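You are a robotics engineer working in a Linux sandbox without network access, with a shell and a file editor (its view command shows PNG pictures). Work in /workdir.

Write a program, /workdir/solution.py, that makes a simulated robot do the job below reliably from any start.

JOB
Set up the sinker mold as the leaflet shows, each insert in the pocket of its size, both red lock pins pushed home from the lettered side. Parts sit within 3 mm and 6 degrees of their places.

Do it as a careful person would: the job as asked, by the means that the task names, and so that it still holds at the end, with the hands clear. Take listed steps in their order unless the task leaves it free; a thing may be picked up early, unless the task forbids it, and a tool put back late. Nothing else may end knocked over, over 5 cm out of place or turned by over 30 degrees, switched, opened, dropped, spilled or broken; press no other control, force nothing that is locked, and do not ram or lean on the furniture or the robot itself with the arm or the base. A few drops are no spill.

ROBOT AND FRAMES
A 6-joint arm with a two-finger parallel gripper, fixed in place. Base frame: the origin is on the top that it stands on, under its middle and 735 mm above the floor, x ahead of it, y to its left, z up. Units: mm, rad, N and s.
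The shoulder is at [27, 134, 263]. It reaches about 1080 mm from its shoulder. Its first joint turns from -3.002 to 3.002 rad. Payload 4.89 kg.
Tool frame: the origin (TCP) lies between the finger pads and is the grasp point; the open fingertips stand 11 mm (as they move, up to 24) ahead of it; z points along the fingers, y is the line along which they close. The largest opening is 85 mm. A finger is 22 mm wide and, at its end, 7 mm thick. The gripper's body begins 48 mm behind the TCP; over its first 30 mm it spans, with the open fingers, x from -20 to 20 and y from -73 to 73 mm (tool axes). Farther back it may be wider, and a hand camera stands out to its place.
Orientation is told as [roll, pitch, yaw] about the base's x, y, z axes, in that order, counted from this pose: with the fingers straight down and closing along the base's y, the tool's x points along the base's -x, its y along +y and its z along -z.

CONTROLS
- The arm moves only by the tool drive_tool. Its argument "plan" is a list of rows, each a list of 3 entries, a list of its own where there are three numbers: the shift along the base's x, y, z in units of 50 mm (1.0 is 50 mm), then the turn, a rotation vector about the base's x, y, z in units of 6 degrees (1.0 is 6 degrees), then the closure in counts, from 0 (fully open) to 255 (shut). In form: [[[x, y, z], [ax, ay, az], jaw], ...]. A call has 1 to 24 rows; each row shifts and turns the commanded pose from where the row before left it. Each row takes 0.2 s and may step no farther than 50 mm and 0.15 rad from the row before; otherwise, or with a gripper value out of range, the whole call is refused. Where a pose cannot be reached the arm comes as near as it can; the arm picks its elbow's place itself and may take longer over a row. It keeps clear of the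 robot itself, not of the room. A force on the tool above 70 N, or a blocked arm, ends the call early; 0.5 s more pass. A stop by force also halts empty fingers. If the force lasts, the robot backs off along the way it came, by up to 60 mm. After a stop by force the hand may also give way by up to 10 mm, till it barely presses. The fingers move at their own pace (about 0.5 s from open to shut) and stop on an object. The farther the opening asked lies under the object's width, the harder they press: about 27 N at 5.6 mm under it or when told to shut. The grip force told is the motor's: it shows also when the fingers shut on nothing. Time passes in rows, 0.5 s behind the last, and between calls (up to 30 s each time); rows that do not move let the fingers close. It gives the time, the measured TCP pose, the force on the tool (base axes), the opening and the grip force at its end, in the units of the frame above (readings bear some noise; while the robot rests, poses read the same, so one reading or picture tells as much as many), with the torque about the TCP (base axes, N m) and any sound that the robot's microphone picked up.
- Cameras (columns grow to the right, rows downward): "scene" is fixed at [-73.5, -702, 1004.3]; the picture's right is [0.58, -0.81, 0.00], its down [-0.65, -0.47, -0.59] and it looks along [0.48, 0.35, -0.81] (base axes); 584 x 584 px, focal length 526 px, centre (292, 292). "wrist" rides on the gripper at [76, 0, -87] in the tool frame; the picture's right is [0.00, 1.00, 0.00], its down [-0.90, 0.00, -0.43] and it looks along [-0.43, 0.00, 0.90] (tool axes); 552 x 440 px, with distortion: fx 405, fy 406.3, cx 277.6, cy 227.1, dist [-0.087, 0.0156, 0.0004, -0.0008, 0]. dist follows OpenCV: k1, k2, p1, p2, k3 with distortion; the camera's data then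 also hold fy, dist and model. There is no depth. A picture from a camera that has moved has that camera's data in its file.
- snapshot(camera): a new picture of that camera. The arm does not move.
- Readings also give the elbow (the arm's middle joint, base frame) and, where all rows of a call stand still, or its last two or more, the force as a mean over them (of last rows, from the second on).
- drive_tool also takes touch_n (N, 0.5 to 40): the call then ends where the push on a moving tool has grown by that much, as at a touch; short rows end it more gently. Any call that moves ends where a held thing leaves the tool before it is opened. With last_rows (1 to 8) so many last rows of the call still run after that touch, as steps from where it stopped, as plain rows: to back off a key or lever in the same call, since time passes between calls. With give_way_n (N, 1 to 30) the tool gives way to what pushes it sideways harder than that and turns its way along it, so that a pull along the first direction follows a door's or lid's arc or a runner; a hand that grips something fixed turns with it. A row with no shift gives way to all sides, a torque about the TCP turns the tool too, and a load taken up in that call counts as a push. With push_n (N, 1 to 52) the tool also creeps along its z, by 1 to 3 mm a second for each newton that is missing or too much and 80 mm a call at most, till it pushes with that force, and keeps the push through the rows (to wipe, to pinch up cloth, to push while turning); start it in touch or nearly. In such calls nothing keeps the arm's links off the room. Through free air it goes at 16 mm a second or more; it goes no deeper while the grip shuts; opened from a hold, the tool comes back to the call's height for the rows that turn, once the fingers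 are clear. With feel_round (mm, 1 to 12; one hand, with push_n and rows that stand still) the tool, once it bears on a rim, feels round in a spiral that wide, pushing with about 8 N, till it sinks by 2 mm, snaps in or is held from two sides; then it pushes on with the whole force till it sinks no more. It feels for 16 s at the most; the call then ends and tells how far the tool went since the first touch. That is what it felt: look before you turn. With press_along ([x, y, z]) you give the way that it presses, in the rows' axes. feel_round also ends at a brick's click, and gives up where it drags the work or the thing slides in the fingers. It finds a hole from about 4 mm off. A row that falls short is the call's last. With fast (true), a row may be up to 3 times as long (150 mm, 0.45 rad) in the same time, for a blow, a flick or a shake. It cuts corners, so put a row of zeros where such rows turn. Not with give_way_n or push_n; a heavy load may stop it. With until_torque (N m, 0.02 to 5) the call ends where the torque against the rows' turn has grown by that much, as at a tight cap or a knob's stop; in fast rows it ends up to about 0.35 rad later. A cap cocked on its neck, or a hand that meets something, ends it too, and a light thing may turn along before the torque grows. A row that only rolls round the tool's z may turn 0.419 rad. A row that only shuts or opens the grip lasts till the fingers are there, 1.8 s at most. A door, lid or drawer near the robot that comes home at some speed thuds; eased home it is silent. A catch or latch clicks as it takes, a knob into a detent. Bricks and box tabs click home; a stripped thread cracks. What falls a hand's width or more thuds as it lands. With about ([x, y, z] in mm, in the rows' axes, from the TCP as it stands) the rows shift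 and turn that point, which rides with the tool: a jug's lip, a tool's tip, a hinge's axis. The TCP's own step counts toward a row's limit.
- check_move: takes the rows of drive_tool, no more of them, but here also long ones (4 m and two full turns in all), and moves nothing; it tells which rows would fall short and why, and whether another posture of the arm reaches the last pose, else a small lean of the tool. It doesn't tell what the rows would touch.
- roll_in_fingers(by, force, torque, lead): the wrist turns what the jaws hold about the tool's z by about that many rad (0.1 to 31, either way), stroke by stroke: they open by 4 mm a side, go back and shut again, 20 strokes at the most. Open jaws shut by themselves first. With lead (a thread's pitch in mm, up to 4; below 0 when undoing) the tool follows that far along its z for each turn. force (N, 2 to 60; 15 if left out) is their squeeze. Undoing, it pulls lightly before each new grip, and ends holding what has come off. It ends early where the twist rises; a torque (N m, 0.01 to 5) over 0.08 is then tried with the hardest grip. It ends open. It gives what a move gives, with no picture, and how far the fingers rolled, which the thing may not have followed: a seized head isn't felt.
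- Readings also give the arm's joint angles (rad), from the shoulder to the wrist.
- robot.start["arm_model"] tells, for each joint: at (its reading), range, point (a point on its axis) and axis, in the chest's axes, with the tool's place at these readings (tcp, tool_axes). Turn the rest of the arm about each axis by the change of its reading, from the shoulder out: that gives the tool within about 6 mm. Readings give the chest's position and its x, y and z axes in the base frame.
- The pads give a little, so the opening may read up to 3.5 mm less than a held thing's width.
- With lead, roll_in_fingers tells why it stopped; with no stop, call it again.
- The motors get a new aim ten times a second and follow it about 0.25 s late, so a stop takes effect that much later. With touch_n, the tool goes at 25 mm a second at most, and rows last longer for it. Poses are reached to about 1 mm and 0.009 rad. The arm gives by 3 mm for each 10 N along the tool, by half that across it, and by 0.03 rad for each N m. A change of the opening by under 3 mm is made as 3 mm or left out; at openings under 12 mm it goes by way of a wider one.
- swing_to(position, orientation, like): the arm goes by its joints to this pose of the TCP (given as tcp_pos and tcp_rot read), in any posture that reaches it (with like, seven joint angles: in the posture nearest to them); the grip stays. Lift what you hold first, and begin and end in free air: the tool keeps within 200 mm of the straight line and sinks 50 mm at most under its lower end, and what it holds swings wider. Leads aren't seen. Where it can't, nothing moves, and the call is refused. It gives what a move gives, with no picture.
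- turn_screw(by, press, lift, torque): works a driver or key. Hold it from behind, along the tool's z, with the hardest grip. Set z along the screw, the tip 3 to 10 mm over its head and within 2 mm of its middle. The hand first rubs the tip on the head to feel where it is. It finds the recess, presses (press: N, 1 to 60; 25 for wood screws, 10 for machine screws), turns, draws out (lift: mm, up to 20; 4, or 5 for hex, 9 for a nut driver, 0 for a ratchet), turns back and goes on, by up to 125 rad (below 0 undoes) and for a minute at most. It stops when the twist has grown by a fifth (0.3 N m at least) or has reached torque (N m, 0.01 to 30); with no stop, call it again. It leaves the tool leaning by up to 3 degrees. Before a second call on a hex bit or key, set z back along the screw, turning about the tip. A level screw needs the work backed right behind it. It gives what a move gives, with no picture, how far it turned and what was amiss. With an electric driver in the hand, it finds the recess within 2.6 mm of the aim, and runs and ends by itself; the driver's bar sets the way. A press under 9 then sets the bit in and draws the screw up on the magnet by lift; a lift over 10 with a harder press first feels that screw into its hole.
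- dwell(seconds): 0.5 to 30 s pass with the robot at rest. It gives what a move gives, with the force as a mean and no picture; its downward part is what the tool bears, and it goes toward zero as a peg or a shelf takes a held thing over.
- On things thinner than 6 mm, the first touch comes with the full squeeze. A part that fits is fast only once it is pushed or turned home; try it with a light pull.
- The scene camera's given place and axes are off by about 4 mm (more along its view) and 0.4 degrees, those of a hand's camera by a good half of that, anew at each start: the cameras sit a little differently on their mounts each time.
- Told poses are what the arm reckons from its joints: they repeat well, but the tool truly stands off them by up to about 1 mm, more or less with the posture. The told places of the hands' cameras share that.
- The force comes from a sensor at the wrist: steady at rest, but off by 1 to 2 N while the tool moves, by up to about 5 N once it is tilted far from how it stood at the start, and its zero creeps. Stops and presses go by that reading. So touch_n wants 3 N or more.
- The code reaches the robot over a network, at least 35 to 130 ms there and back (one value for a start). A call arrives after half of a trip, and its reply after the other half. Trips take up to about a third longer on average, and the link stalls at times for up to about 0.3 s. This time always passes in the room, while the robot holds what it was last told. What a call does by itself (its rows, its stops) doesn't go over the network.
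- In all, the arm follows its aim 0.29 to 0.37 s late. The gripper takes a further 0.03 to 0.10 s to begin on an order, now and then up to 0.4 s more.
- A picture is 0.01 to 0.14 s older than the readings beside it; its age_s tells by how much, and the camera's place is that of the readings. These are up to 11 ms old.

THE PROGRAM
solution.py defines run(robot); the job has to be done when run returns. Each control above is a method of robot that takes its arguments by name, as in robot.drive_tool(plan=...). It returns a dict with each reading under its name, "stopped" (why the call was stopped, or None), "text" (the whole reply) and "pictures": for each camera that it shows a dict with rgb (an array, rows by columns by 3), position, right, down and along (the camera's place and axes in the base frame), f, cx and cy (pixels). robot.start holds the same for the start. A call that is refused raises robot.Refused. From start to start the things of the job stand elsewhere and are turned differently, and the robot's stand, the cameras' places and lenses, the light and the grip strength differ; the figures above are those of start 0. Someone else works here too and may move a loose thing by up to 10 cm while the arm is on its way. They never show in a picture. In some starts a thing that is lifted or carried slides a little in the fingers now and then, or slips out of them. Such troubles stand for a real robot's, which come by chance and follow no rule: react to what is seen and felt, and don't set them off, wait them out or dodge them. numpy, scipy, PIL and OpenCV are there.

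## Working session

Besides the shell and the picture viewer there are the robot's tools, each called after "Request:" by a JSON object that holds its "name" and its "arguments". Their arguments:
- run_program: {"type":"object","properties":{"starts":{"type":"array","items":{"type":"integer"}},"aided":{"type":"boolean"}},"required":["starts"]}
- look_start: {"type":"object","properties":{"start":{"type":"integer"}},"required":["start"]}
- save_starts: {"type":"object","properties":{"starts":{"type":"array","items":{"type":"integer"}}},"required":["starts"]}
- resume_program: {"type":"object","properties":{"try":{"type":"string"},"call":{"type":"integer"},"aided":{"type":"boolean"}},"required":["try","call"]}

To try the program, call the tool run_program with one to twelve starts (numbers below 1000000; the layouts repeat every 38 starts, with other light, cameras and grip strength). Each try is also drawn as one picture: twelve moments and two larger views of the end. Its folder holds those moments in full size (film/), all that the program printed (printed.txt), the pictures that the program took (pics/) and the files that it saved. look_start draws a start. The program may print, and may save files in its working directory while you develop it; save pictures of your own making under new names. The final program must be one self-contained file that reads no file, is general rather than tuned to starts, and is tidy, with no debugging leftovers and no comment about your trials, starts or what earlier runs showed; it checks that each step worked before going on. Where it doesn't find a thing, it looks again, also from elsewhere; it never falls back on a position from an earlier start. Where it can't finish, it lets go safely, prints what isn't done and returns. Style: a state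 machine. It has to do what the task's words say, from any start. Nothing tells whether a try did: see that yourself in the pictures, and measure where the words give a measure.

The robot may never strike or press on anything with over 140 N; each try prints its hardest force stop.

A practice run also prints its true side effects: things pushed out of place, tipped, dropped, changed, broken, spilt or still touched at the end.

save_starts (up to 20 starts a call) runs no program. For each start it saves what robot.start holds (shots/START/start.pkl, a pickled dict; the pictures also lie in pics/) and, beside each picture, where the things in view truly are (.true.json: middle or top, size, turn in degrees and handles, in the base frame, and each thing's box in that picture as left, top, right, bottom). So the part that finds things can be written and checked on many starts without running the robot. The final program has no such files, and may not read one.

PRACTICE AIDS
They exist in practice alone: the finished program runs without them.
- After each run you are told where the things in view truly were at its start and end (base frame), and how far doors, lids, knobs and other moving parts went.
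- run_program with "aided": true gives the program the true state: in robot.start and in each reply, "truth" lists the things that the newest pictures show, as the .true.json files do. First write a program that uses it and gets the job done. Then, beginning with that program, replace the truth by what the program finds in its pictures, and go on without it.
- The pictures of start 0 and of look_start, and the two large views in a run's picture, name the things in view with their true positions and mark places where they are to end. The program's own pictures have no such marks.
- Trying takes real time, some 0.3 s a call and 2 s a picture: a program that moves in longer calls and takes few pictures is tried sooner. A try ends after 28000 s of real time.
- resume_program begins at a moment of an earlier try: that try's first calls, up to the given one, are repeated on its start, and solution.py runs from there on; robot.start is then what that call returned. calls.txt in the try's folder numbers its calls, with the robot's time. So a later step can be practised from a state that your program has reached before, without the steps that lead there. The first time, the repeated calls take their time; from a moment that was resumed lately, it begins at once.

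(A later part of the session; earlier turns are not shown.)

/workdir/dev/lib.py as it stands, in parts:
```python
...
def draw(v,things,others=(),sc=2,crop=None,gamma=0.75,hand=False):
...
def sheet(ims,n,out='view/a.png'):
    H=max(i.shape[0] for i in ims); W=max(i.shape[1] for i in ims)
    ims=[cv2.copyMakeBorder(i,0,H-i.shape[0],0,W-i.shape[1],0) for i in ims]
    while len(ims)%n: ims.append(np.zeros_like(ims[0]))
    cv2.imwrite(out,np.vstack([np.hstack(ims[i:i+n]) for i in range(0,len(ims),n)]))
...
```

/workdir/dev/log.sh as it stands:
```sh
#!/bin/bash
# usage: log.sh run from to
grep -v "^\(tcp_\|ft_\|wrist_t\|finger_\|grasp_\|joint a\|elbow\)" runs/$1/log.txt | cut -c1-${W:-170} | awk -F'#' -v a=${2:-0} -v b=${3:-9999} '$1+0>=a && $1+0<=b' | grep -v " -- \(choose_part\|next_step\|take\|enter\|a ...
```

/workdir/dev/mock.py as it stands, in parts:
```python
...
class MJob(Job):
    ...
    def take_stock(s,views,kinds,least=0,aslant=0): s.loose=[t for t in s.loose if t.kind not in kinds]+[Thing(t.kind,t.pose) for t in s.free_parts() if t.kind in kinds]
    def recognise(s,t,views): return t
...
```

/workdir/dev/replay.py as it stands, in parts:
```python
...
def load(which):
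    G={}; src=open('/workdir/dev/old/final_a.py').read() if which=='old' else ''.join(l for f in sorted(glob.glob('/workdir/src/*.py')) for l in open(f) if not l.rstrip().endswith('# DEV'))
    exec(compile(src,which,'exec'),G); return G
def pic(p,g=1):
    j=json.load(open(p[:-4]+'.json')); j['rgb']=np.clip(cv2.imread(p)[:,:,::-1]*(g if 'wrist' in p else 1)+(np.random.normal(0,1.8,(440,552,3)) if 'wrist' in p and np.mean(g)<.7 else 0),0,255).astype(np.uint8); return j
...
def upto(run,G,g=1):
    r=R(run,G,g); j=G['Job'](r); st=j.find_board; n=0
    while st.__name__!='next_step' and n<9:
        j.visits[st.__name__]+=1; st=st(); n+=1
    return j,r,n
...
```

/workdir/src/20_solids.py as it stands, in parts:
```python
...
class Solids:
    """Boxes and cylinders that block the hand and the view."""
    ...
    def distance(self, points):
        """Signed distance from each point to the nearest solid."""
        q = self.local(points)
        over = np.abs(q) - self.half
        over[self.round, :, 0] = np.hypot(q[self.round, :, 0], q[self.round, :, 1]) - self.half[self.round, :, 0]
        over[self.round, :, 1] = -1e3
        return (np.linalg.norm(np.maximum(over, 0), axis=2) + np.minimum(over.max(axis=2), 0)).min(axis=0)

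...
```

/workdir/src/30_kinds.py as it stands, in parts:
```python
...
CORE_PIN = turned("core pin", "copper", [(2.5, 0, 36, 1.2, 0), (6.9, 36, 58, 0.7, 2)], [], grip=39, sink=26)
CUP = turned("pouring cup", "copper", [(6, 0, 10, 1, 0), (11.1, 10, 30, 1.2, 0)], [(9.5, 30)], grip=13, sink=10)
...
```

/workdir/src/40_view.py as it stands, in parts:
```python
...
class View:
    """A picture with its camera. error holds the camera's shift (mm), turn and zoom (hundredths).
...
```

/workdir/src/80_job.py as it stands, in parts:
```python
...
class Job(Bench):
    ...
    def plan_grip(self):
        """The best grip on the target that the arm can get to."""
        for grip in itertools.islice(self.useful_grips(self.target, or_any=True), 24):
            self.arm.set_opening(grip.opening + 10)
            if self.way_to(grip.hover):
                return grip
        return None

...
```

```bash
cd /workdir; grep -n "cup" runs/032_start1016/log.txt | cut -c1-170 | head -30; tail -45 runs/032_start1016/log.txt | cut -c1-150
```

```text
19:49#27   stock pouring cup [ 446.4 -129.8   15. ] tilt 180 yaw -2.4 0.60 
231:350#186 target pouring cup
233:357#190   recognise pouring cup [ 447.5 -129.6   15. ] tilt 180 yaw -4.5 0.72  (0.71 130)
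236:363#192   recognise pouring cup [ 447.4 -129.8   15. ] tilt 180 yaw -5.4 0.71  (0.71 135)
243:394#201 target pouring cup
245:407#206   recognise pouring cup [ 320.  -271.3   23. ] tilt 90 yaw -138.4 0.73 T[-1.  -0.3  0. ] t90 (0.75 164)
248:412#208   recognise pouring cup [ 320.  -271.1   22.2] tilt 90 yaw -46.3 0.66 T[-1.  -0.1 -0.8] t90 (0.81 147)
255:434#217 target pouring cup
258:437#219   recognise pouring cup [ 317.5 -421.9   27.3] tilt 0 yaw -44.7 0.89 T[-0.5  0.1  0.3] t0 (0.89 142)
271:463#233 entered pouring cup 0.80 [ 0.32 -0.1   0.97]
274:466#236 seated? pouring cup 0.88 130 [ 0.11 -0.11  0.74] 0.73
286:472#240 seated? pouring cup 0.75 278 [ 0.1  -0.    0.14] 1.77
419#211 held 22.80 [0.36 0.15 0.79] [1.07 0.3  0.5 ] [0. 0. 1.]
419#211 -- align
419#211 -- set_down
431#215 set down [ 0.08 -0.22 -0.11]
434#217 -- choose_part
434#217 target pouring cup
434#217 -- approach
434#217 grip [ 318.12 -422.15   49.18] [-0. -0. -1.] [-0.26  0.97 -0.  ] 38.20 [-0.   -0.   36.92]
437#219   recognise pouring cup [ 317.5 -421.9   27.3] tilt 0 yaw -44.7 0.89 T[-0.5  0.1  0.3] t0 (0.89 142)
437#219 -- take
443#222 held 22.80 [-0.42  0.15 -0.08] [ 0.68 -0.06  0.02] [0. 0. 1.]
443#222 -- align
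447#224   load 0.66 0.66 [-0.57  0.03 -0.84] [ 0.02 -2.19  0.  ] T[-1.2 -0.2  0.8] t1
447#224 mold sprue plate 0.82 182 [ 0.76 -0.37 -0.02] 0.29
447#224 mold sprue plate 0.83 182 [ 0.84 -0.37 -0.  ] 0.30
447#224 -- enter
456#228 push False 12.40 13.50 [0.21 0.07 0.96]
457#229 sideways [0.34 0.12 0.  ] [-0.73 -0.   12.32]
460#230 wiggled 12.50 [-1.29  0.57  3.76]
462#232 push False 12.70 13.50 [-0.39  0.27  1.16]
463#233 sideways [-0.65  0.45 -0.  ] [-0.84 -0.2  12.61]
463#233 entered pouring cup 0.80 [ 0.32 -0.1   0.97]
463#233 -- release
466#235 -- check_seat
466#236 seated? pouring cup 0.88 130 [ 0.11 -0.11  0.74] 0.73
466#236 -- next_step
466#236 -- check_mold
472#240 mold sprue plate 0.83 713 [ 0.11 -0.15  0.06] -0.06
472#240 mold sprue plate 0.83 713 [ 0.11 -0.16  0.08] -0.04
472#240 seated? sprue plate 0.85 712 [ 0.2  -0.04  0.07] 0.35
472#240 seated? lock pin 1 0.74 202 [0.12 0.25 0.67] 2.20
472#240 seated? lock pin 2 0.69 215 [0.22 0.2  0.34] 3.72
472#240 seated? core pin 1 0.99 136 [-0.32  0.21  0.41] 0.63
472#240 seated? core pin 2 0.93 136 [-0.34 -0.2  -0.01] 0.48
472#240 seated? core pin 3 0.85 136 [-0.32  0.11 -0.33] 0.38
472#240 seated? core pin 4 0.95 136 [ 0.31  0.34 -0.41] 1.10
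472#240 seated? pouring cup 0.75 278 [ 0.1  -0.    0.14] 1.77
472#240 -- measure_leaflet
480#242   leaflet leaflet [ 507.4 -118.4  132. ] tilt 0 yaw 0.3 1.00 T[ -0.6 -96.4  -1. ] t0 (0.99 229)
480#242 -- slide_leaflet
492#247 leaflet load [ 0.2 -0.1 -4.1] 2.60
496#250 -- measure_leaflet
502#252   leaflet leaflet [ 418.3 -119.2  132.4] tilt 0 yaw 0.0 1.00 T[ -0.7 -97.2  -0.6] t0 (0.99 215)
502#252 -- park
503#253 end; cpu 65.07
```

```bash
cd /workdir; W=160 bash dev/log.sh 032_start2040 455 600; echo ...; W=160 bash dev/log.sh 032_start2040 760 860 | tail -32; sed -n 228,243p runs/032_start1016/log.txt | cut -c1-150; grep -n "set down\|-- inspect" runs/032_start1016/log.txt
```

```text
457#233 held 22.90 [-0.08  0.22 -0.12] [-0.05  0.58  0.51] [0. 0. 1.]
461#235   load 0.64 0.64 [-1.03 -0.01 -0.83] [ 0.01 -2.89 -0.  ] T[ 1.  -0.   0.5] t0
461#235 mold sprue plate 0.80 187 [ 0.38 -0.09  0.15] 0.03
461#235 mold sprue plate 0.81 185 [ 0.43 -0.08  0.14] 0.01
469#239 push False 3.10 13.50 [0.14 0.52 0.6 ]
470#240 sideways [ 0.11  0.57 -0.  ] [-0.13  0.    3.24]
473#241 wiggled 3.10 [-0.26  0.92  3.1 ]
476#243 push False 3.10 13.50 [0.34 0.42 0.9 ]
477#244 sideways [ 0.19  0.89 -0.  ] [-0.03  0.2   3.25]
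477#244 entered pouring cup 10.40 [ 0.41 -0.22 10.17]
480#247   load 0.68 0.68 [-0.81 -0.06 -1.21] [-0.05 -4.42 -0.  ] T[ 1.3 -0.   2.1] t3
480#247 mold sprue plate 0.78 184 [-0.19 -0.13  0.13] 0.04
480#247 mold sprue plate 0.79 185 [-0.31 -0.12  0.13] 0.03
488#251 push False 2.70 13.50 [-0.08 -0.19  0.92]
489#252 sideways [-0.09 -0.38  0.  ] [-0.59  0.32  2.77]
492#253 wiggled 2.70 [-0.68 -1.09  2.72]
494#255 push False 2.60 13.50 [-0.48 -0.39  0.32]
496#256 sideways [-0.49 -0.51  0.  ] [-0.38  0.02  2.69]
496#256 entered pouring cup 10.90 [-0.12  1.06 10.79]
499#259   load 0.71 0.71 [ 0.21  0.02 -0.33] [-0.03 -0.08 -0.  ] T[1.1 0.3 1.9] t7
499#259 mold sprue plate 0.81 190 [-0.25  0.1   0.04] 0.01
499#259 mold sprue plate 0.81 190 [-0.35  0.11  0.04] 0.01
499#259 -- set_down
505#262 set down [-0.02  0.07  2.84]
508#264 target pouring cup
508#264 grip [ 369.47 -421.59   48.61] [ 0. -0. -1.] [ 1. -0.  0.] 38.20 [-0.    0.   36.93]
509#266   recognise pouring cup [ 371.3 -421.3   26.7] tilt 0 yaw 180.0 0.90 T[ 0.3  0.7 -0.3] t0 (0.90 139)
515#269 held 22.90 [-0.28  0.22 -0.01] [ 0.29 -0.21  0.77] [0. 0. 1.]
518#271   load 0.62 0.62 [-1.5  -0.04 -1.43] [ 0.01 -4.64 -0.  ] T[1.1 0.2 0.6] t0
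518#271 mold sprue plate 0.78 183 [ 0.97 -0.41  0.05] -0.03
518#271 mold sprue plate 0.80 180 [ 1.02 -0.4   0.03] -0.05
525#275 push False 3.70 13.50 [-0.36  0.58  1.17]
526#276 sideways [-0.31  0.59 -0.  ] [-0.16  0.27  3.46]
529#277 wiggled 3.70 [-0.36  0.38  3.37]
532#279 push False 3.70 13.50 [0.94 0.58 0.57]
533#280 sideways [ 0.68  0.51 -0.  ] [-0.27  0.37  3.55]
533#280 entered pouring cup 9.80 [-0.17 -0.4  10.11]
537#283   load 0.71 0.71 [-0.47 -0.02 -0.91] [-0.03 -2.88 -0.  ] T[1.4 0.5 2. ] t4
537#283 mold sprue plate 0.77 189 [-0.67  0.2   0.09] 0.03
537#283 mold sprue plate 0.75 191 [-1.01  0.2   0.09] 0.02
544#287 push False 2.90 13.50 [ 0.31 -0.73  1.15]
546#288 sideways [ 0.27 -0.7   0.  ] [-0.1   0.11  2.79]
548#289 wiggled 3.00 [0.11 0.47 3.65]
551#291 push False 3.10 13.50 [0.81 0.37 1.35]
552#292 sideways [ 0.49  0.41 -0.  ] [-0.31  0.41  2.87]
552#292 entered pouring cup 10.50 [ 0.09  0.96 10.75]
556#295   load 0.70 0.70 [ 0.43  0.03 -0.25] [-0.01  0.65 -0.  ] T[1.4 0.2 1.6] t8
556#295 mold sprue plate 0.76 191 [ 0.18  0.19 -0.02] -0.01
556#295 mold sprue plate 0.76 192 [ 0.07  0.19 -0.03] -0.01
556#295 -- set_down
561#298 set down [ 0.22 -0.17  3.18]
564#300 target pouring cup
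564#300 grip [ 369.47 -421.59   48.63] [-0. -0. -1.] [ 1. -0. -0.] 38.20 [ 0.    0.   36.94]
566#302   recognise pouring cup [ 371.7 -421.6   26.7] tilt 0 yaw 180.0 0.89 T[ 0.7  0.4 -0.3] t0 (0.89 139)
572#305 held 22.30 [ 0.3   0.22 -0.03] [0.73 0.65 0.46] [0. 0. 1.]
574#307   load 0.63 0.63 [-1.5  -0.05 -1.5 ] [ 0.   -4.52 -0.  ] T[1.1 0.4 0.4] t0
574#307 mold sprue plate 0.77 186 [ 0.79 -0.52  0.05] 0.02
574#307 mold sprue plate 0.77 183 [ 0.85 -0.5   0.04] 0.00
582#311 push False 3.70 13.50 [-0.27  1.06  0.47]
583#312 sideways [-0.38  1.15 -0.  ] [-0.28  0.05  3.64]
586#313 wiggled 3.70 [ 0.03 -0.14  2.57]
589#315 push False 3.70 13.50 [ 0.03  0.26 -0.23]
590#316 sideways [ 0.01  0.27 -0.  ] [-0.39 -0.26  3.63]
590#316 entered pouring cup 9.80 [-0.24  0.38  9.85]
593#319   load 0.70 0.70 [-0.27 -0.03 -1.03] [-0.05 -2.69 -0.  ] T[1.4 0.9 1.2] t5
593#319 mold sprue plate 0.77 189 [-0.2   0.38  0.  ] 0.03
593#319 mold sprue plate 0.76 190 [-0.18  0.38 -0.01] 0.03
593#319 -- set_down
600#322 set down [ 0.03 -0.12  2.91]
...
801#451 mold sprue plate 0.77 193 [-0.77 -0.11  0.03] -0.02
801#451 mold sprue plate 0.78 192 [-0.84 -0.11  0.03] -0.02
801#451 -- set_down
807#454 set down [ 0.08 -0.24  3.18]
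810#456 target pouring cup
810#456 grip [ 369.46 -421.59   48.63] [ 0. -0. -1.] [ 1. -0.  0.] 38.20 [ 0.   -0.   36.94]
811#458   recognise pouring cup [ 371.4 -421.7   26.7] tilt 0 yaw -174.3 0.87 T[ 0.4  0.3 -0.3] t0 (0.87 140)
817#461 held 22.00 [-0.05  0.22  0.77] [-0.5   0.42  0.82] [0. 0. 1.]
819#463   load 0.61 0.45 [-0.67 -0.05 -0.72] [-0.03  0.48 -0.  ] T[ 0.8 -0.2  0.1] t1
819#463 mold sprue plate 0.76 188 [ 0.78  0.09 -0.  ] 0.02
819#463 mold sprue plate 0.76 188 [ 0.8   0.1  -0.01] 0.01
828#467 push False 5.30 13.50 [-0.98 -0.79 -0.77]
829#468 sideways [-1.11 -0.76  0.01] [-0.35 -0.19  5.28]
832#469 wiggled 6.40 [-0.58  0.21 -0.07]
835#471 push False 13.70 13.50 [-0.18  0.31  1.23]
835#471 entered pouring cup -0.20 [-0.61 -0.37 -0.37]
835#471 -- release
838#474 seated? pouring cup 0.83 128 [ 0.03 -0.12 -0.71] 0.61
838#474 -- check_mold
849#479 mold sprue plate 0.80 716 [-0.62  0.1  -0.26] 0.11
849#479 mold sprue plate 0.80 716 [-0.62  0.12 -0.29] 0.11
849#479 seated? sprue plate 0.81 717 [-0.04  0.03 -0.08] 0.79
849#479 seated? lock pin 1 0.70 203 [ 0.   -0.25  1.13] 3.07
849#479 seated? lock pin 2 0.77 220 [ 0.03 -0.18  1.  ] 3.72
849#479 seated? core pin 1 0.99 136 [ 0.41 -0.02 -0.23] 0.70
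849#479 seated? core pin 2 0.94 136 [ 0.04 -0.12 -0.2 ] 0.47
849#479 seated? core pin 3 0.84 136 [ 0.15  0.19 -0.22] 0.49
849#479 seated? core pin 4 0.94 136 [ 0.28  0.2  -0.09] 0.31
849#479 seated? pouring cup 0.69 278 [ 0.58 -0.16 -0.08] 2.57
849#479 -- measure_leaflet
858#481   leaflet leaflet [ 506.9 -130.3  132.1] tilt 0 yaw 0.2 1.00 T[  0.9 -95.3  -0.9] t0 (0.98 230)
858#481 -- slide_leaflet
350#186 seated? core pin 4 0.99 68 [ 0.15  0.03 -1.25] 0.16
350#186 -- next_step
350#186 -- choose_part
350#186 target pouring cup
350#186 -- inspect
357#190   recognise pouring cup [ 447.5 -129.6   15. ] tilt 180 yaw -4.5 0.72  (0.71 130)
357#190 -- approach
357#190 grip [ 447.52 -143.33   26.69] [-0.    0.71 -0.71] [0.   0.71 0.71] 38.20 [12.02 -0.    7.34]
363#192   recognise pouring cup [ 447.4 -129.8   15. ] tilt 180 yaw -5.4 0.71  (0.71 135)
363#192 -- take
371#195 held 22.80 [-0.01  0.15  0.62] [1.35 0.58 0.31] [0. 0. 1.]
371#195 -- align
371#195 -- set_down
391#199 set down [-0.31 -0.37  0.45]
394#201 -- choose_part
394#201 target pouring cup
232:350#186 -- inspect
241:391#199 set down [-0.31 -0.37  0.45]
244:394#201 -- inspect
253:431#215 set down [ 0.08 -0.22 -0.11]
```

```bash
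cd /workdir; cat > dev/t46.py <<'E'
import sys; sys.path.insert(0,'dev')
import replay,numpy as np,glob
from lib import draw,sheet
G=replay.load('new'); globals().update(G); np.set_printoptions(precision=2,suppress=True,linewidth=200)
run='runs/031_start1016'; j,r,n=replay.upto(run,G)
cup=[t for t in j.loose if t.kind is CUP]; print([(t.middle,t.tilt,t.score) for t in cup], j.leaflet.pose.p,j.leaflet.pose.yaw)
j.done,j.todo=j.todo[:-1],j.todo[-1:]; j.loose=cup
def V(n):
    p=f'{run}/pics/{n}_wrist.png'; v=View(replay.pic(p),j.camera_error,j.gains,j.mount,85); v.path=p; return v
ims=[]
for pair in ((224,220),(230,228)):
    vs=[V(n) for n in pair]; j.loose=list(cup); t=j.recognise(cup[0],vs)
    print(pair,t and (t.kind.name,t.middle,t.pose.z,t.tilt,t.score))
    if t:
        j.target=t; j.arm.aim=vs[0].tool; g=j.plan_grip(); print('grip',g and (g.tool.p,g.tool.z)); print('clear to leaflet',Solids(j.leaflet.shapes).distance(t.pose(t.kind.points)).min())
    for v in vs: ims.append(draw(v,[t or cup[0],j.leaflet],sc=4,crop=50))
for n in (226,232,234,236):
    j.loose=[]; j.take_stock([V(n)],[CORE_PIN,CUP],0.3,aslant=True); print(n,[(t.kind.name,t.middle,round(t.tilt),round(t.score,2)) for t in j.loose])
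sheet(ims,4)
E
python dev/t46.py
```

```text
[] [ 505.27 -119.86    0.  ] -0.01507839148883754Traceback (most recent call last):
  File "/workdir/dev/t46.py", line 12, in <module>
    vs=[V(n) for n in pair]; j.loose=list(cup); t=j.recognise(cup[0],vs)
                                                              ~~~^^^
IndexError: list index out of range
```

View /workdir/view/a.png

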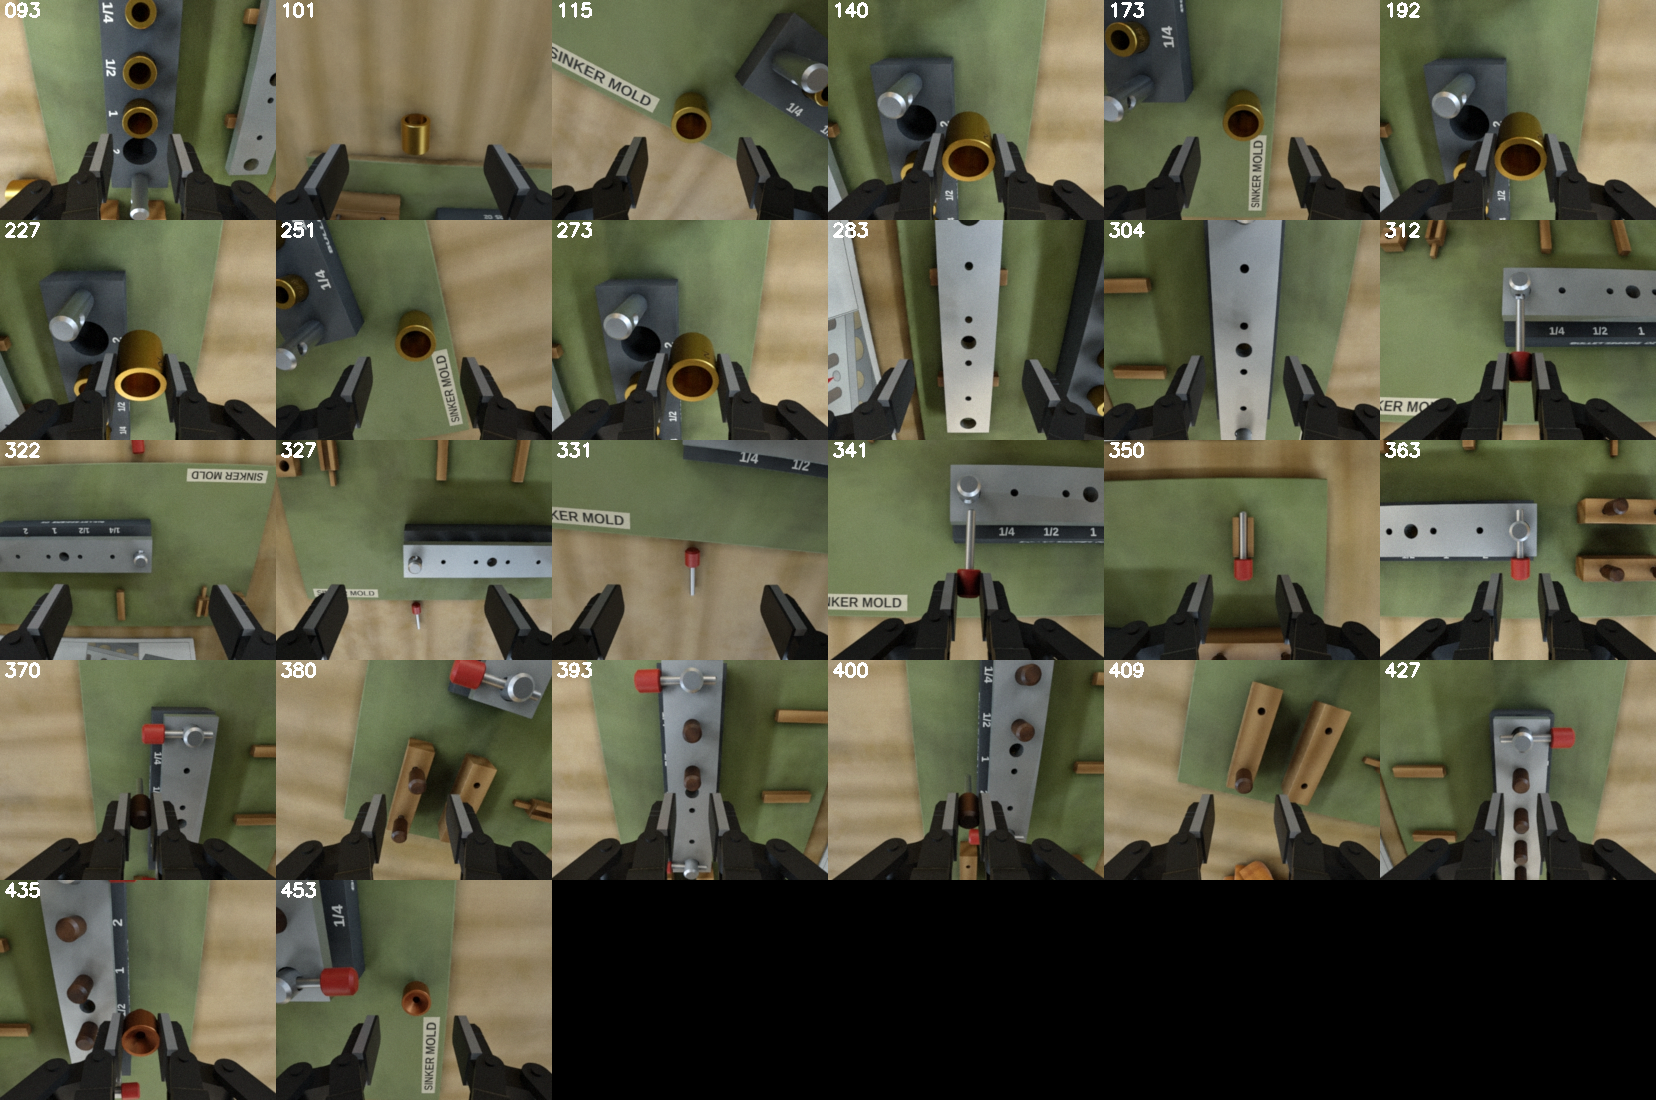

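```bash
cd /workdir; rm view/a.png; cat > dev/t46.py <<'E'
import sys; sys.path.insert(0,'dev')
import replay,numpy as np,glob
from lib import draw,sheet
G=replay.load('new'); globals().update(G); np.set_printoptions(precision=2,suppress=True,linewidth=200)
run='runs/031_start1016'; j,r,n=replay.upto(run,G)
j.done,j.todo=j.todo[:-1],j.todo[-1:]; j.loose=[]
def V(n):
    p=f'{run}/pics/{n}_wrist.png'; v=View(replay.pic(p),j.camera_error,j.gains,j.mount,85); v.path=p; return v
ims=[]
show=lambda t:(t.kind.name,t.middle,t.pose.z,round(t.tilt),round(float(t.score),2))
for n in (217,226,232,234,236):
    j.loose=[]; j.take_stock([V(n)],[CORE_PIN,CUP],0.3,aslant=True); print(n,[show(t) for t in j.loose])
    cup=[t for t in j.loose if t.kind is CUP]
    if not cup: continue
    ims.append(draw(V(n),cup[:1],sc=4,crop=40))
    pair={217:(224,220),226:(230,228)}.get(n)
    if not pair: continue
    vs=[V(n) for n in pair]; j.loose=list(cup); t=j.recognise(cup[0],vs); j.mistaken=[]
    print(' ',pair,t and show(t))
    if t:
        j.target=t; j.arm.aim=vs[0].tool; g=j.plan_grip(); print('  grip',g and (g.tool.p,g.tool.z),'clear to leaflet',Solids(j.leaflet.shapes).distance(t.pose(t.kind.points)).min())
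    for v in vs: ims.append(draw(v,[t or cup[0],j.leaflet],sc=4,crop=40))
sheet(ims,5)
E
python dev/t46.py
```

```text
217 [('pouring cup', array([ 443.76, -158.78,   23.1 ]), array([-0.01, -1.  , -0.  ]), 90, 0.56)]
  (224, 220) None
226 [('pouring cup', array([ 446.76, -123.9 ,   11.1 ]), array([-0.51, -0.86,  0.  ]), 90, 0.63)]
  (230, 228) None
232 [('pouring cup', array([ 441.82, -123.2 ,   11.1 ]), array([ 0.34, -0.94,  0.  ]), 90, 0.6)]
234 []
236 [('pouring cup', array([ 446.5 , -134.81,   15.  ]), array([0., 0., 1.]), 0, 0.56)]
```

View /workdir/view/a.png

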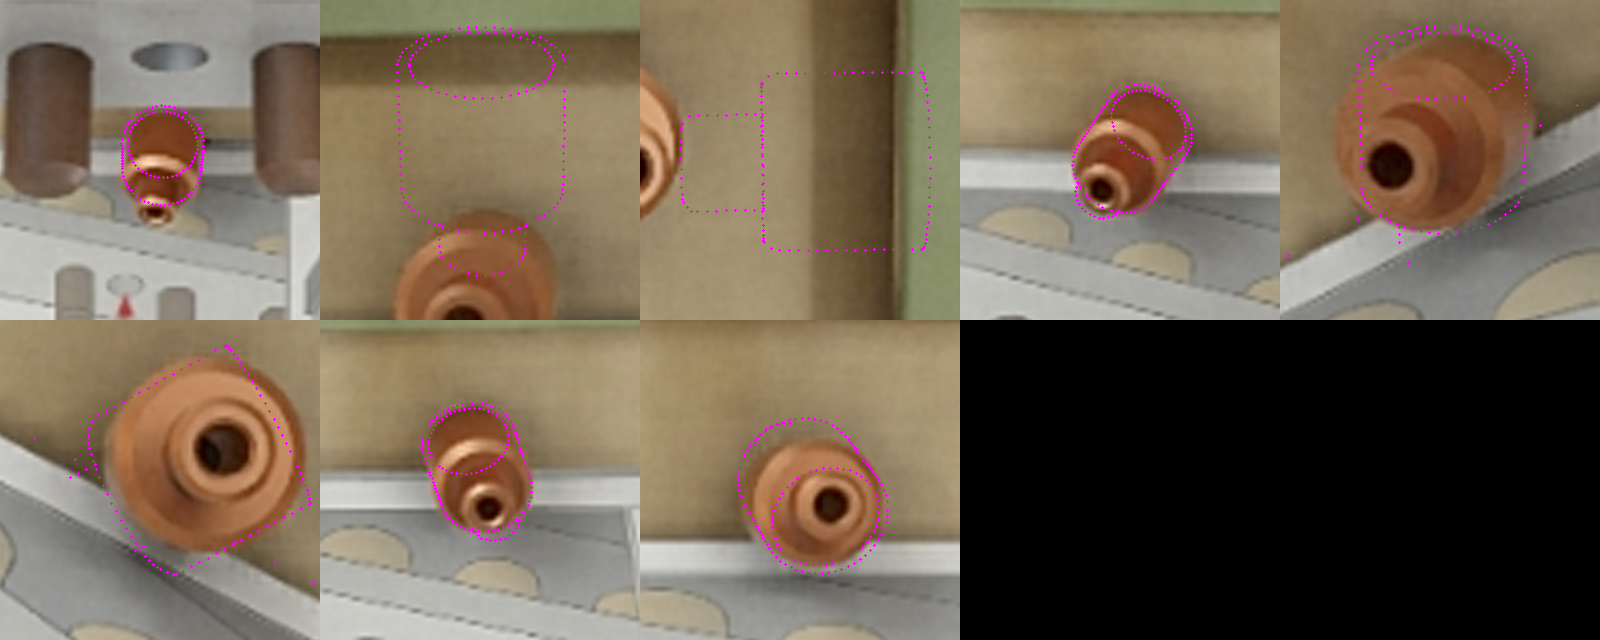

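```bash
cd /workdir && wc -l src/*.py && cat src/00_head.py src/10_geometry.py src/20_solids.py src/30_kinds.py
```

```text
   17 src/00_head.py
   92 src/10_geometry.py
   60 src/20_solids.py
   31 src/25_hand.py
  139 src/30_kinds.py
  195 src/40_view.py
  180 src/50_find.py
  186 src/60_arm.py
  240 src/70_plan.py
  180 src/75_bench.py
  428 src/80_job.py
 1748 total
"""Sets up the sinker mold: four inserts, the sprue plate, two lock pins, four core pins, the pouring cup.

Every thing is found by its colour and then measured by fitting its edges to the pictures. Each part is
looked at before it is gripped, measured again in the hand, eased into its place and checked there.
Lengths are in mm, forces in N.
"""
import collections
import copy
import functools
import heapq
import itertools
import math

import cv2
import numpy as np
from scipy import ndimage
from scipy.spatial.transform import Rotation


# ---------------------------------------------------------------- geometry

X, Y, Z = np.eye(3)
DOWN = np.diag([-1.0, 1.0, -1.0])


def vec(*values):
    return np.array(values, float)


def unit(v):
    return v / max(np.linalg.norm(v), 1e-9)


def turn(rotvec):
    return cv2.Rodrigues(np.asarray(rotvec, float))[0]


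def rotvec_of(R):
    return Rotation.from_matrix(R).as_rotvec()


def angle(a, b):
    """Angle between two directions, in degrees."""
    return math.degrees(math.acos(np.clip(unit(a) @ unit(b), -1, 1)))


def swing(a, b):
    """Rotation vector of the shortest turn from direction a to direction b."""
    axis = np.cross(a, b)
    if np.linalg.norm(axis) < 1e-6:
        axis = np.cross(a, Y if abs(unit(a)[1]) < 0.9 else X)
    return unit(axis) * math.radians(angle(a, b))


def heading(degrees):
    return vec(math.cos(math.radians(degrees)), math.sin(math.radians(degrees)), 0)


def basis(z, y):
    """The axes with this z, and with y as near to the given one as can be."""
    x = unit(np.cross(y, z))
    return np.c_[x, np.cross(unit(z), x), unit(z)]


class Pose:
    """A rigid frame: origin p and axes R (columns), in its parent's frame."""

    def __init__(self, p=(0, 0, 0), R=np.eye(3)):
        self.p, self.R = np.array(p, float), np.array(R, float)

    @classmethod
    def level(cls, p, degrees):
        return cls(p, turn(Z * math.radians(degrees)))

    @classmethod
    def along(cls, p, axis):
        return cls(p, turn(swing(Z, axis)))

    x = property(lambda self: self.R[:, 0])
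    y = property(lambda self: self.R[:, 1])
    z = property(lambda self: self.R[:, 2])
    yaw = property(lambda self: math.degrees(math.atan2(self.R[1, 0], self.R[0, 0])))

    def __call__(self, points):
        return np.asarray(points, float) @ self.R.T + self.p

    def local(self, points):
        return (np.asarray(points, float) - self.p) @ self.R

    def __matmul__(self, other):
        return Pose(self(other.p), self.R @ other.R)

    def __add__(self, shift):
        return Pose(self.p + shift, self.R)

    def __sub__(self, shift):
        return Pose(self.p - shift, self.R)

    def inverse(self):
        return Pose(-self.p @ self.R, self.R.T)

    def nudged(self, step):
        """Shifted by step[:3] and turned about its origin by step[3:], in the parent's axes."""
        return Pose(self.p + step[:3], turn(step[3:]) @ self.R)


def tool_pose(p, yaw, lean=0.0):
    """The tool at p, its camera facing the heading yaw, its fingers leant forward by lean (degrees)."""
    return Pose(p, turn(Z * math.radians(yaw)) @ turn(-Y * math.radians(lean)) @ DOWN)


def box(x, y, z):
    """A box from its three (low, high) ranges, as (pose, half sizes, round)."""
    low, high = np.sort(vec(x, y, z), axis=1).T
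    return Pose((low + high) / 2), (high - low) / 2, False


def rod(radius, z, x=0.0, y=0.0):
    """A cylinder along z over the range z, as (pose, half sizes, round)."""
    return Pose((x, y, sum(z) / 2)), vec(radius, radius, abs(z[1] - z[0]) / 2), True


def placed(pose, shapes):
    return [(pose @ frame, half, is_round) for frame, half, is_round in shapes]


class Solids:
    """Boxes and cylinders that block the hand and the view."""

    def __init__(self, shapes):
        self.p = np.array([frame.p for frame, _, _ in shapes])
        self.R = np.array([frame.R for frame, _, _ in shapes])
        self.half = np.array([half for _, half, _ in shapes])[:, None]
        self.round = np.array([is_round for _, _, is_round in shapes])

    def local(self, points):
        return (points - self.p[:, None]) @ self.R

    def distance(self, points):
        """Signed distance from each point to the nearest solid."""
        q = self.local(points)
        over = np.abs(q) - self.half
        over[self.round, :, 0] = np.hypot(q[self.round, :, 0], q[self.round, :, 1]) - self.half[self.round, :, 0]
        over[self.round, :, 1] = -1e3
        return (np.linalg.norm(np.maximum(over, 0), axis=2) + np.minimum(over.max(axis=2), 0)).min(axis=0)

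    def clearance(self, balls):
        """The least distance from balls (rows of x, y, z, radius) to the solids."""
        return (self.distance(balls[:, :3]) - balls[:, 3]).min()

    def height(self, point):
        """The height of the highest surface at the point's place on the table."""
        line = vec(*point[:2], 0) + np.outer(np.arange(0.5, 100), Z)
        return line[self.distance(line) < 0, 2].max(initial=-0.5) + 0.5

    def hide(self, points, eye):
        """Which of the points cannot be seen from the eye."""
        q = self.local(points)
        way = self.local(eye[None]) - q + 1e-9
        half = np.maximum(self.half - 1.0, 0.5)
        a, b = (-half - q) / way, (half - q) / way
        enter, leave = np.minimum(a, b), np.maximum(a, b)
        flat, flat_way = q[self.round, :, :2], way[self.round, :, :2]
        speed = (flat_way ** 2).sum(axis=2)
        middle = -(flat * flat_way).sum(axis=2) / speed
        chord = middle ** 2 - ((flat ** 2).sum(axis=2) - half[self.round, :, 0] ** 2) / speed
        chord = np.where(chord > 0, np.sqrt(np.abs(chord)), -1)
        enter[self.round, :, 0], leave[self.round, :, 0] = middle - chord, middle + chord
        return (np.maximum(enter.max(axis=2), 0) < np.minimum(leave.min(axis=2), 1)).any(axis=0)


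# ---------------------------------------------------------------- the things of the job

def ring(radius, z, x=0.0):
    t = np.linspace(0, 2 * math.pi, 36, endpoint=False)
    return np.c_[x + radius * np.cos(t), radius * np.sin(t), np.full(36, z)]


def patch(x, y, z, count=(7, 3)):
    return vec(*itertools.product(np.linspace(*x, count[0]), np.linspace(*y, count[1]), [z]))


def corners(shape):
    frame, half, _ = shape
    return frame(half * vec(*itertools.product((-1, 1), repeat=3)))


class Kind:
    """A thing's shape in its own frame: solids, convex point clouds for its outline, loops seen from +z.

    A part is gripped across width; from above, the fingertips come down to the height grip.
    sink is how deep it stands in a hole of the kit.
    """

    def __init__(self, name, colour, shapes, clouds, loops=(), width=0.0, grip=0.0, sink=0.0):
        self.name, self.colour, self.shapes, self.clouds, self.loops = name, colour, shapes, clouds, loops
        self.width, self.grip, self.sink = width, grip, sink
        self.points = np.vstack(clouds)
        self.probes = self.points[::6]
        self.length = self.points[:, 2].max()
        self.middle = Z * self.length / 2


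def turned(name, colour, pieces, bores, **more):
    """A turned part, tip at its origin, from pieces (radius, start, end, start's chamfer, end's chamfer)."""
    shapes = [rod(r, (a, b)) for r, a, b, _, _ in pieces]
    clouds = [np.vstack([ring(r - ca, a), ring(r, a + ca), ring(r, b - cb), ring(r - cb, b)])
              for r, a, b, ca, cb in pieces]
    return Kind(name, colour, shapes, clouds, [ring(*bore) for bore in bores], 2 * pieces[-1][0], **more)


def flat(name, colour, half_x, half_y, top, holes, **more):
    """A slab with holes (x, radius) along its middle."""
    slab = box((-half_x, half_x), (-half_y, half_y), (0, top))
    loops = [corners(slab)[[1, 3, 7, 5]]] + [ring(r, top, x) for x, r in holes]
    kind = Kind(name, colour, [slab], [corners(slab)], loops, 2 * half_y, **more)
    kind.probes = patch((-half_x, half_x), (-half_y, half_y), 0, (19, 4))
    return kind


POCKETS, POSTS, BOARD_TOP = (-60, -20, 20, 60), (-94, 94), 12.0
INSERTS = [turned(f"{size} oz insert", "brass", [(r, 0, 36, 1.2, 0.8)], [(r - 4, 36)], grip=20.5, sink=18)
           for size, r in (("1/4", 10), ("1/2", 12), ("1", 14), ("2", 16))]
LOCK_PIN = turned("lock pin", "red", [(3, 0, 40, 1.2, 0), (8, 40, 58, 1, 1.5)], [], grip=42)
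CORE_PIN = turned("core pin", "copper", [(2.5, 0, 36, 1.2, 0), (6.9, 36, 58, 0.7, 2)], [], grip=39, sink=26)
CUP = turned("pouring cup", "copper", [(6, 0, 10, 1, 0), (11.1, 10, 30, 1.2, 0)], [(9.5, 30)], grip=13, sink=10)
PINS = [LOCK_PIN, CORE_PIN]
ALIKE = {"brass": INSERTS, "red": [LOCK_PIN], "copper": [CORE_PIN, CUP]}
PLATE = flat("sprue plate", "steel", 108, 22, 12, [(x, 3) for x in POCKETS] + [(x, 8.5) for x in POSTS] + [(0, 6.5)])

BLOCK = flat("mold block", "slate", 108, 30, 30, [(x, kind.width / 2 + 0.5) for x, kind in zip(POCKETS, INSERTS)])
BLOCK.shapes += [rod(8, (30, 76), x) for x in POSTS]
BLOCK.clouds += [np.vstack([ring(8, 30, x), ring(8, 74, x), ring(6, 76, x)]) for x in POSTS]
BLOCK.loops += [ring(6, 76, x) for x in POSTS]

# The board carries two pin racks, two cradles, two bars and a cup holder.
BOARD = flat("board", "green", 280, 140, BOARD_TOP, [])
BOARD.shapes += [box((158, 257), (y - 12, y + 12), (12, 42)) for y in (-75, -15)]
BOARD.shapes += [box((x - 9, x + 9), (67, 102), (12, 27)) for x in (-200, 200)]
BOARD.shapes += [box((x - 3, x + 3), (48, 67), (12, 19)) for x in (-200, 200)]
BOARD.shapes += [box((x - 5, x + 5), (55, 115), (12, 22)) for x in (-60, 40)]
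BOARD.shapes += [box((-270, -240), (65, 95), (12, 32))]
BLOCK_ON_BOARD = Pose((0, -35, BOARD_TOP))
HOLDERS = {LOCK_PIN: [Pose((x, 106, 27), basis(-Y, X)) for x in (-200, 200)],
           CORE_PIN: [Pose((x, y, 16)) for x in (180, 235) for y in (-75, -15)]}
# A core pin that slips as it is drawn may catch aslant in the mouth of its hole.
ASLANT = {CORE_PIN: [hole @ Pose(Z * CORE_PIN.sink, turn(0.35 * heading(a))) @ Pose(-Z * 6)
                     for hole in HOLDERS[CORE_PIN] for a in range(0, 360, 45)]}

# The leaflet is a sheet that leans back over its foot; its origin is the middle of the lower edge.
SHEET = Pose((0, 0, 7), turn(X * math.radians(-30)))
SHEET_SHAPES = placed(SHEET, [box((-210, 210), (0, 3), (0, 297))])
FOOT_SHAPES = [box((-210, 210), (0, 193), (0, 3)), box((-200, 200), (85, 180), (0, 150))]
LEAFLET = Kind("leaflet", "paper", SHEET_SHAPES + FOOT_SHAPES, [corners(SHEET_SHAPES[0])], width=3)

TABLE = box((-2000, 2000), (-2000, 2000), (-100, 0))

# The robot's own body, with the margin that it keeps; the shoulder is given in the first joint's frame.
STAND = Solids([box((-120, 166), (-221, 141), (60, 115)), rod(110, (0, 70)), rod(98, (104, 348), 60),
                rod(40, (104, 1200), -80, -168)])
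SHOULDER = Solids(placed(Pose(R=basis(Y, X)), [rod(94, (0, 244))]))


class Thing:
    score = 1.0

    def __init__(self, kind, pose):
        self.kind, self.pose = kind, pose

    middle = property(lambda self: self.pose(self.kind.middle))
    shapes = property(lambda self: placed(self.pose, self.kind.shapes))
    tilt = property(lambda self: angle(self.pose.z, Z))


def shapes_of(things):
    return [shape for thing in things for shape in thing.shapes]


class Step:
    """One part's seat in the block's frame: it enters along -z, for depth mm, with the fingers closing along y.

    base is the thing that it enters; part and base are looked at with the part off the seat by stand_off.
    A part that catches is twisted to and fro by twist degrees.
    """

    def __init__(self, kind, name, seat, depth, base, stand_off):
        self.kind, self.name, self.seat, self.depth = kind, name, seat, depth
        self.base, self.stand_off, self.twist = base, seat.z * depth + stand_off, 0.4 if kind is PLATE else 3.0


def leaflet_steps():
    block, plate = Thing(BLOCK, Pose()), Thing(PLATE, Pose((0, 0, 48)))
    beside, before = vec(0, -42, 14), vec(0, -9, 8)
    steps = [Step(kind, kind.name, Pose((x, 0, 12)), 18, block, beside) for kind, x in zip(INSERTS, POCKETS)]
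    steps.append(Step(PLATE, PLATE.name, plate.pose, 28, block, beside))
    for number, x in enumerate(POSTS, 1):
        steps.append(Step(LOCK_PIN, f"lock pin {number}", Pose((x, 18, 64), basis(-Y, X)), 26, block, before))
    for number, x in enumerate(POCKETS, 1):
        steps.append(Step(CORE_PIN, f"core pin {number}", Pose((x, 0, 24)), 36, plate, beside))
    return steps + [Step(CUP, CUP.name, Pose((0, 0, 50)), 10, plate, beside)]


def assembly(steps):
    """The block with the parts of these steps in it, as one kind of thing."""
    parts = [Thing(BLOCK, Pose())] + [Thing(step.kind, step.seat) for step in steps]
    clouds = [part.pose(cloud) for part in parts for cloud in part.kind.clouds]
    loops = [part.pose(loop) for part in parts for loop in part.kind.loops]
    return Kind("mold", BLOCK.colour, shapes_of(parts), clouds, loops)
```

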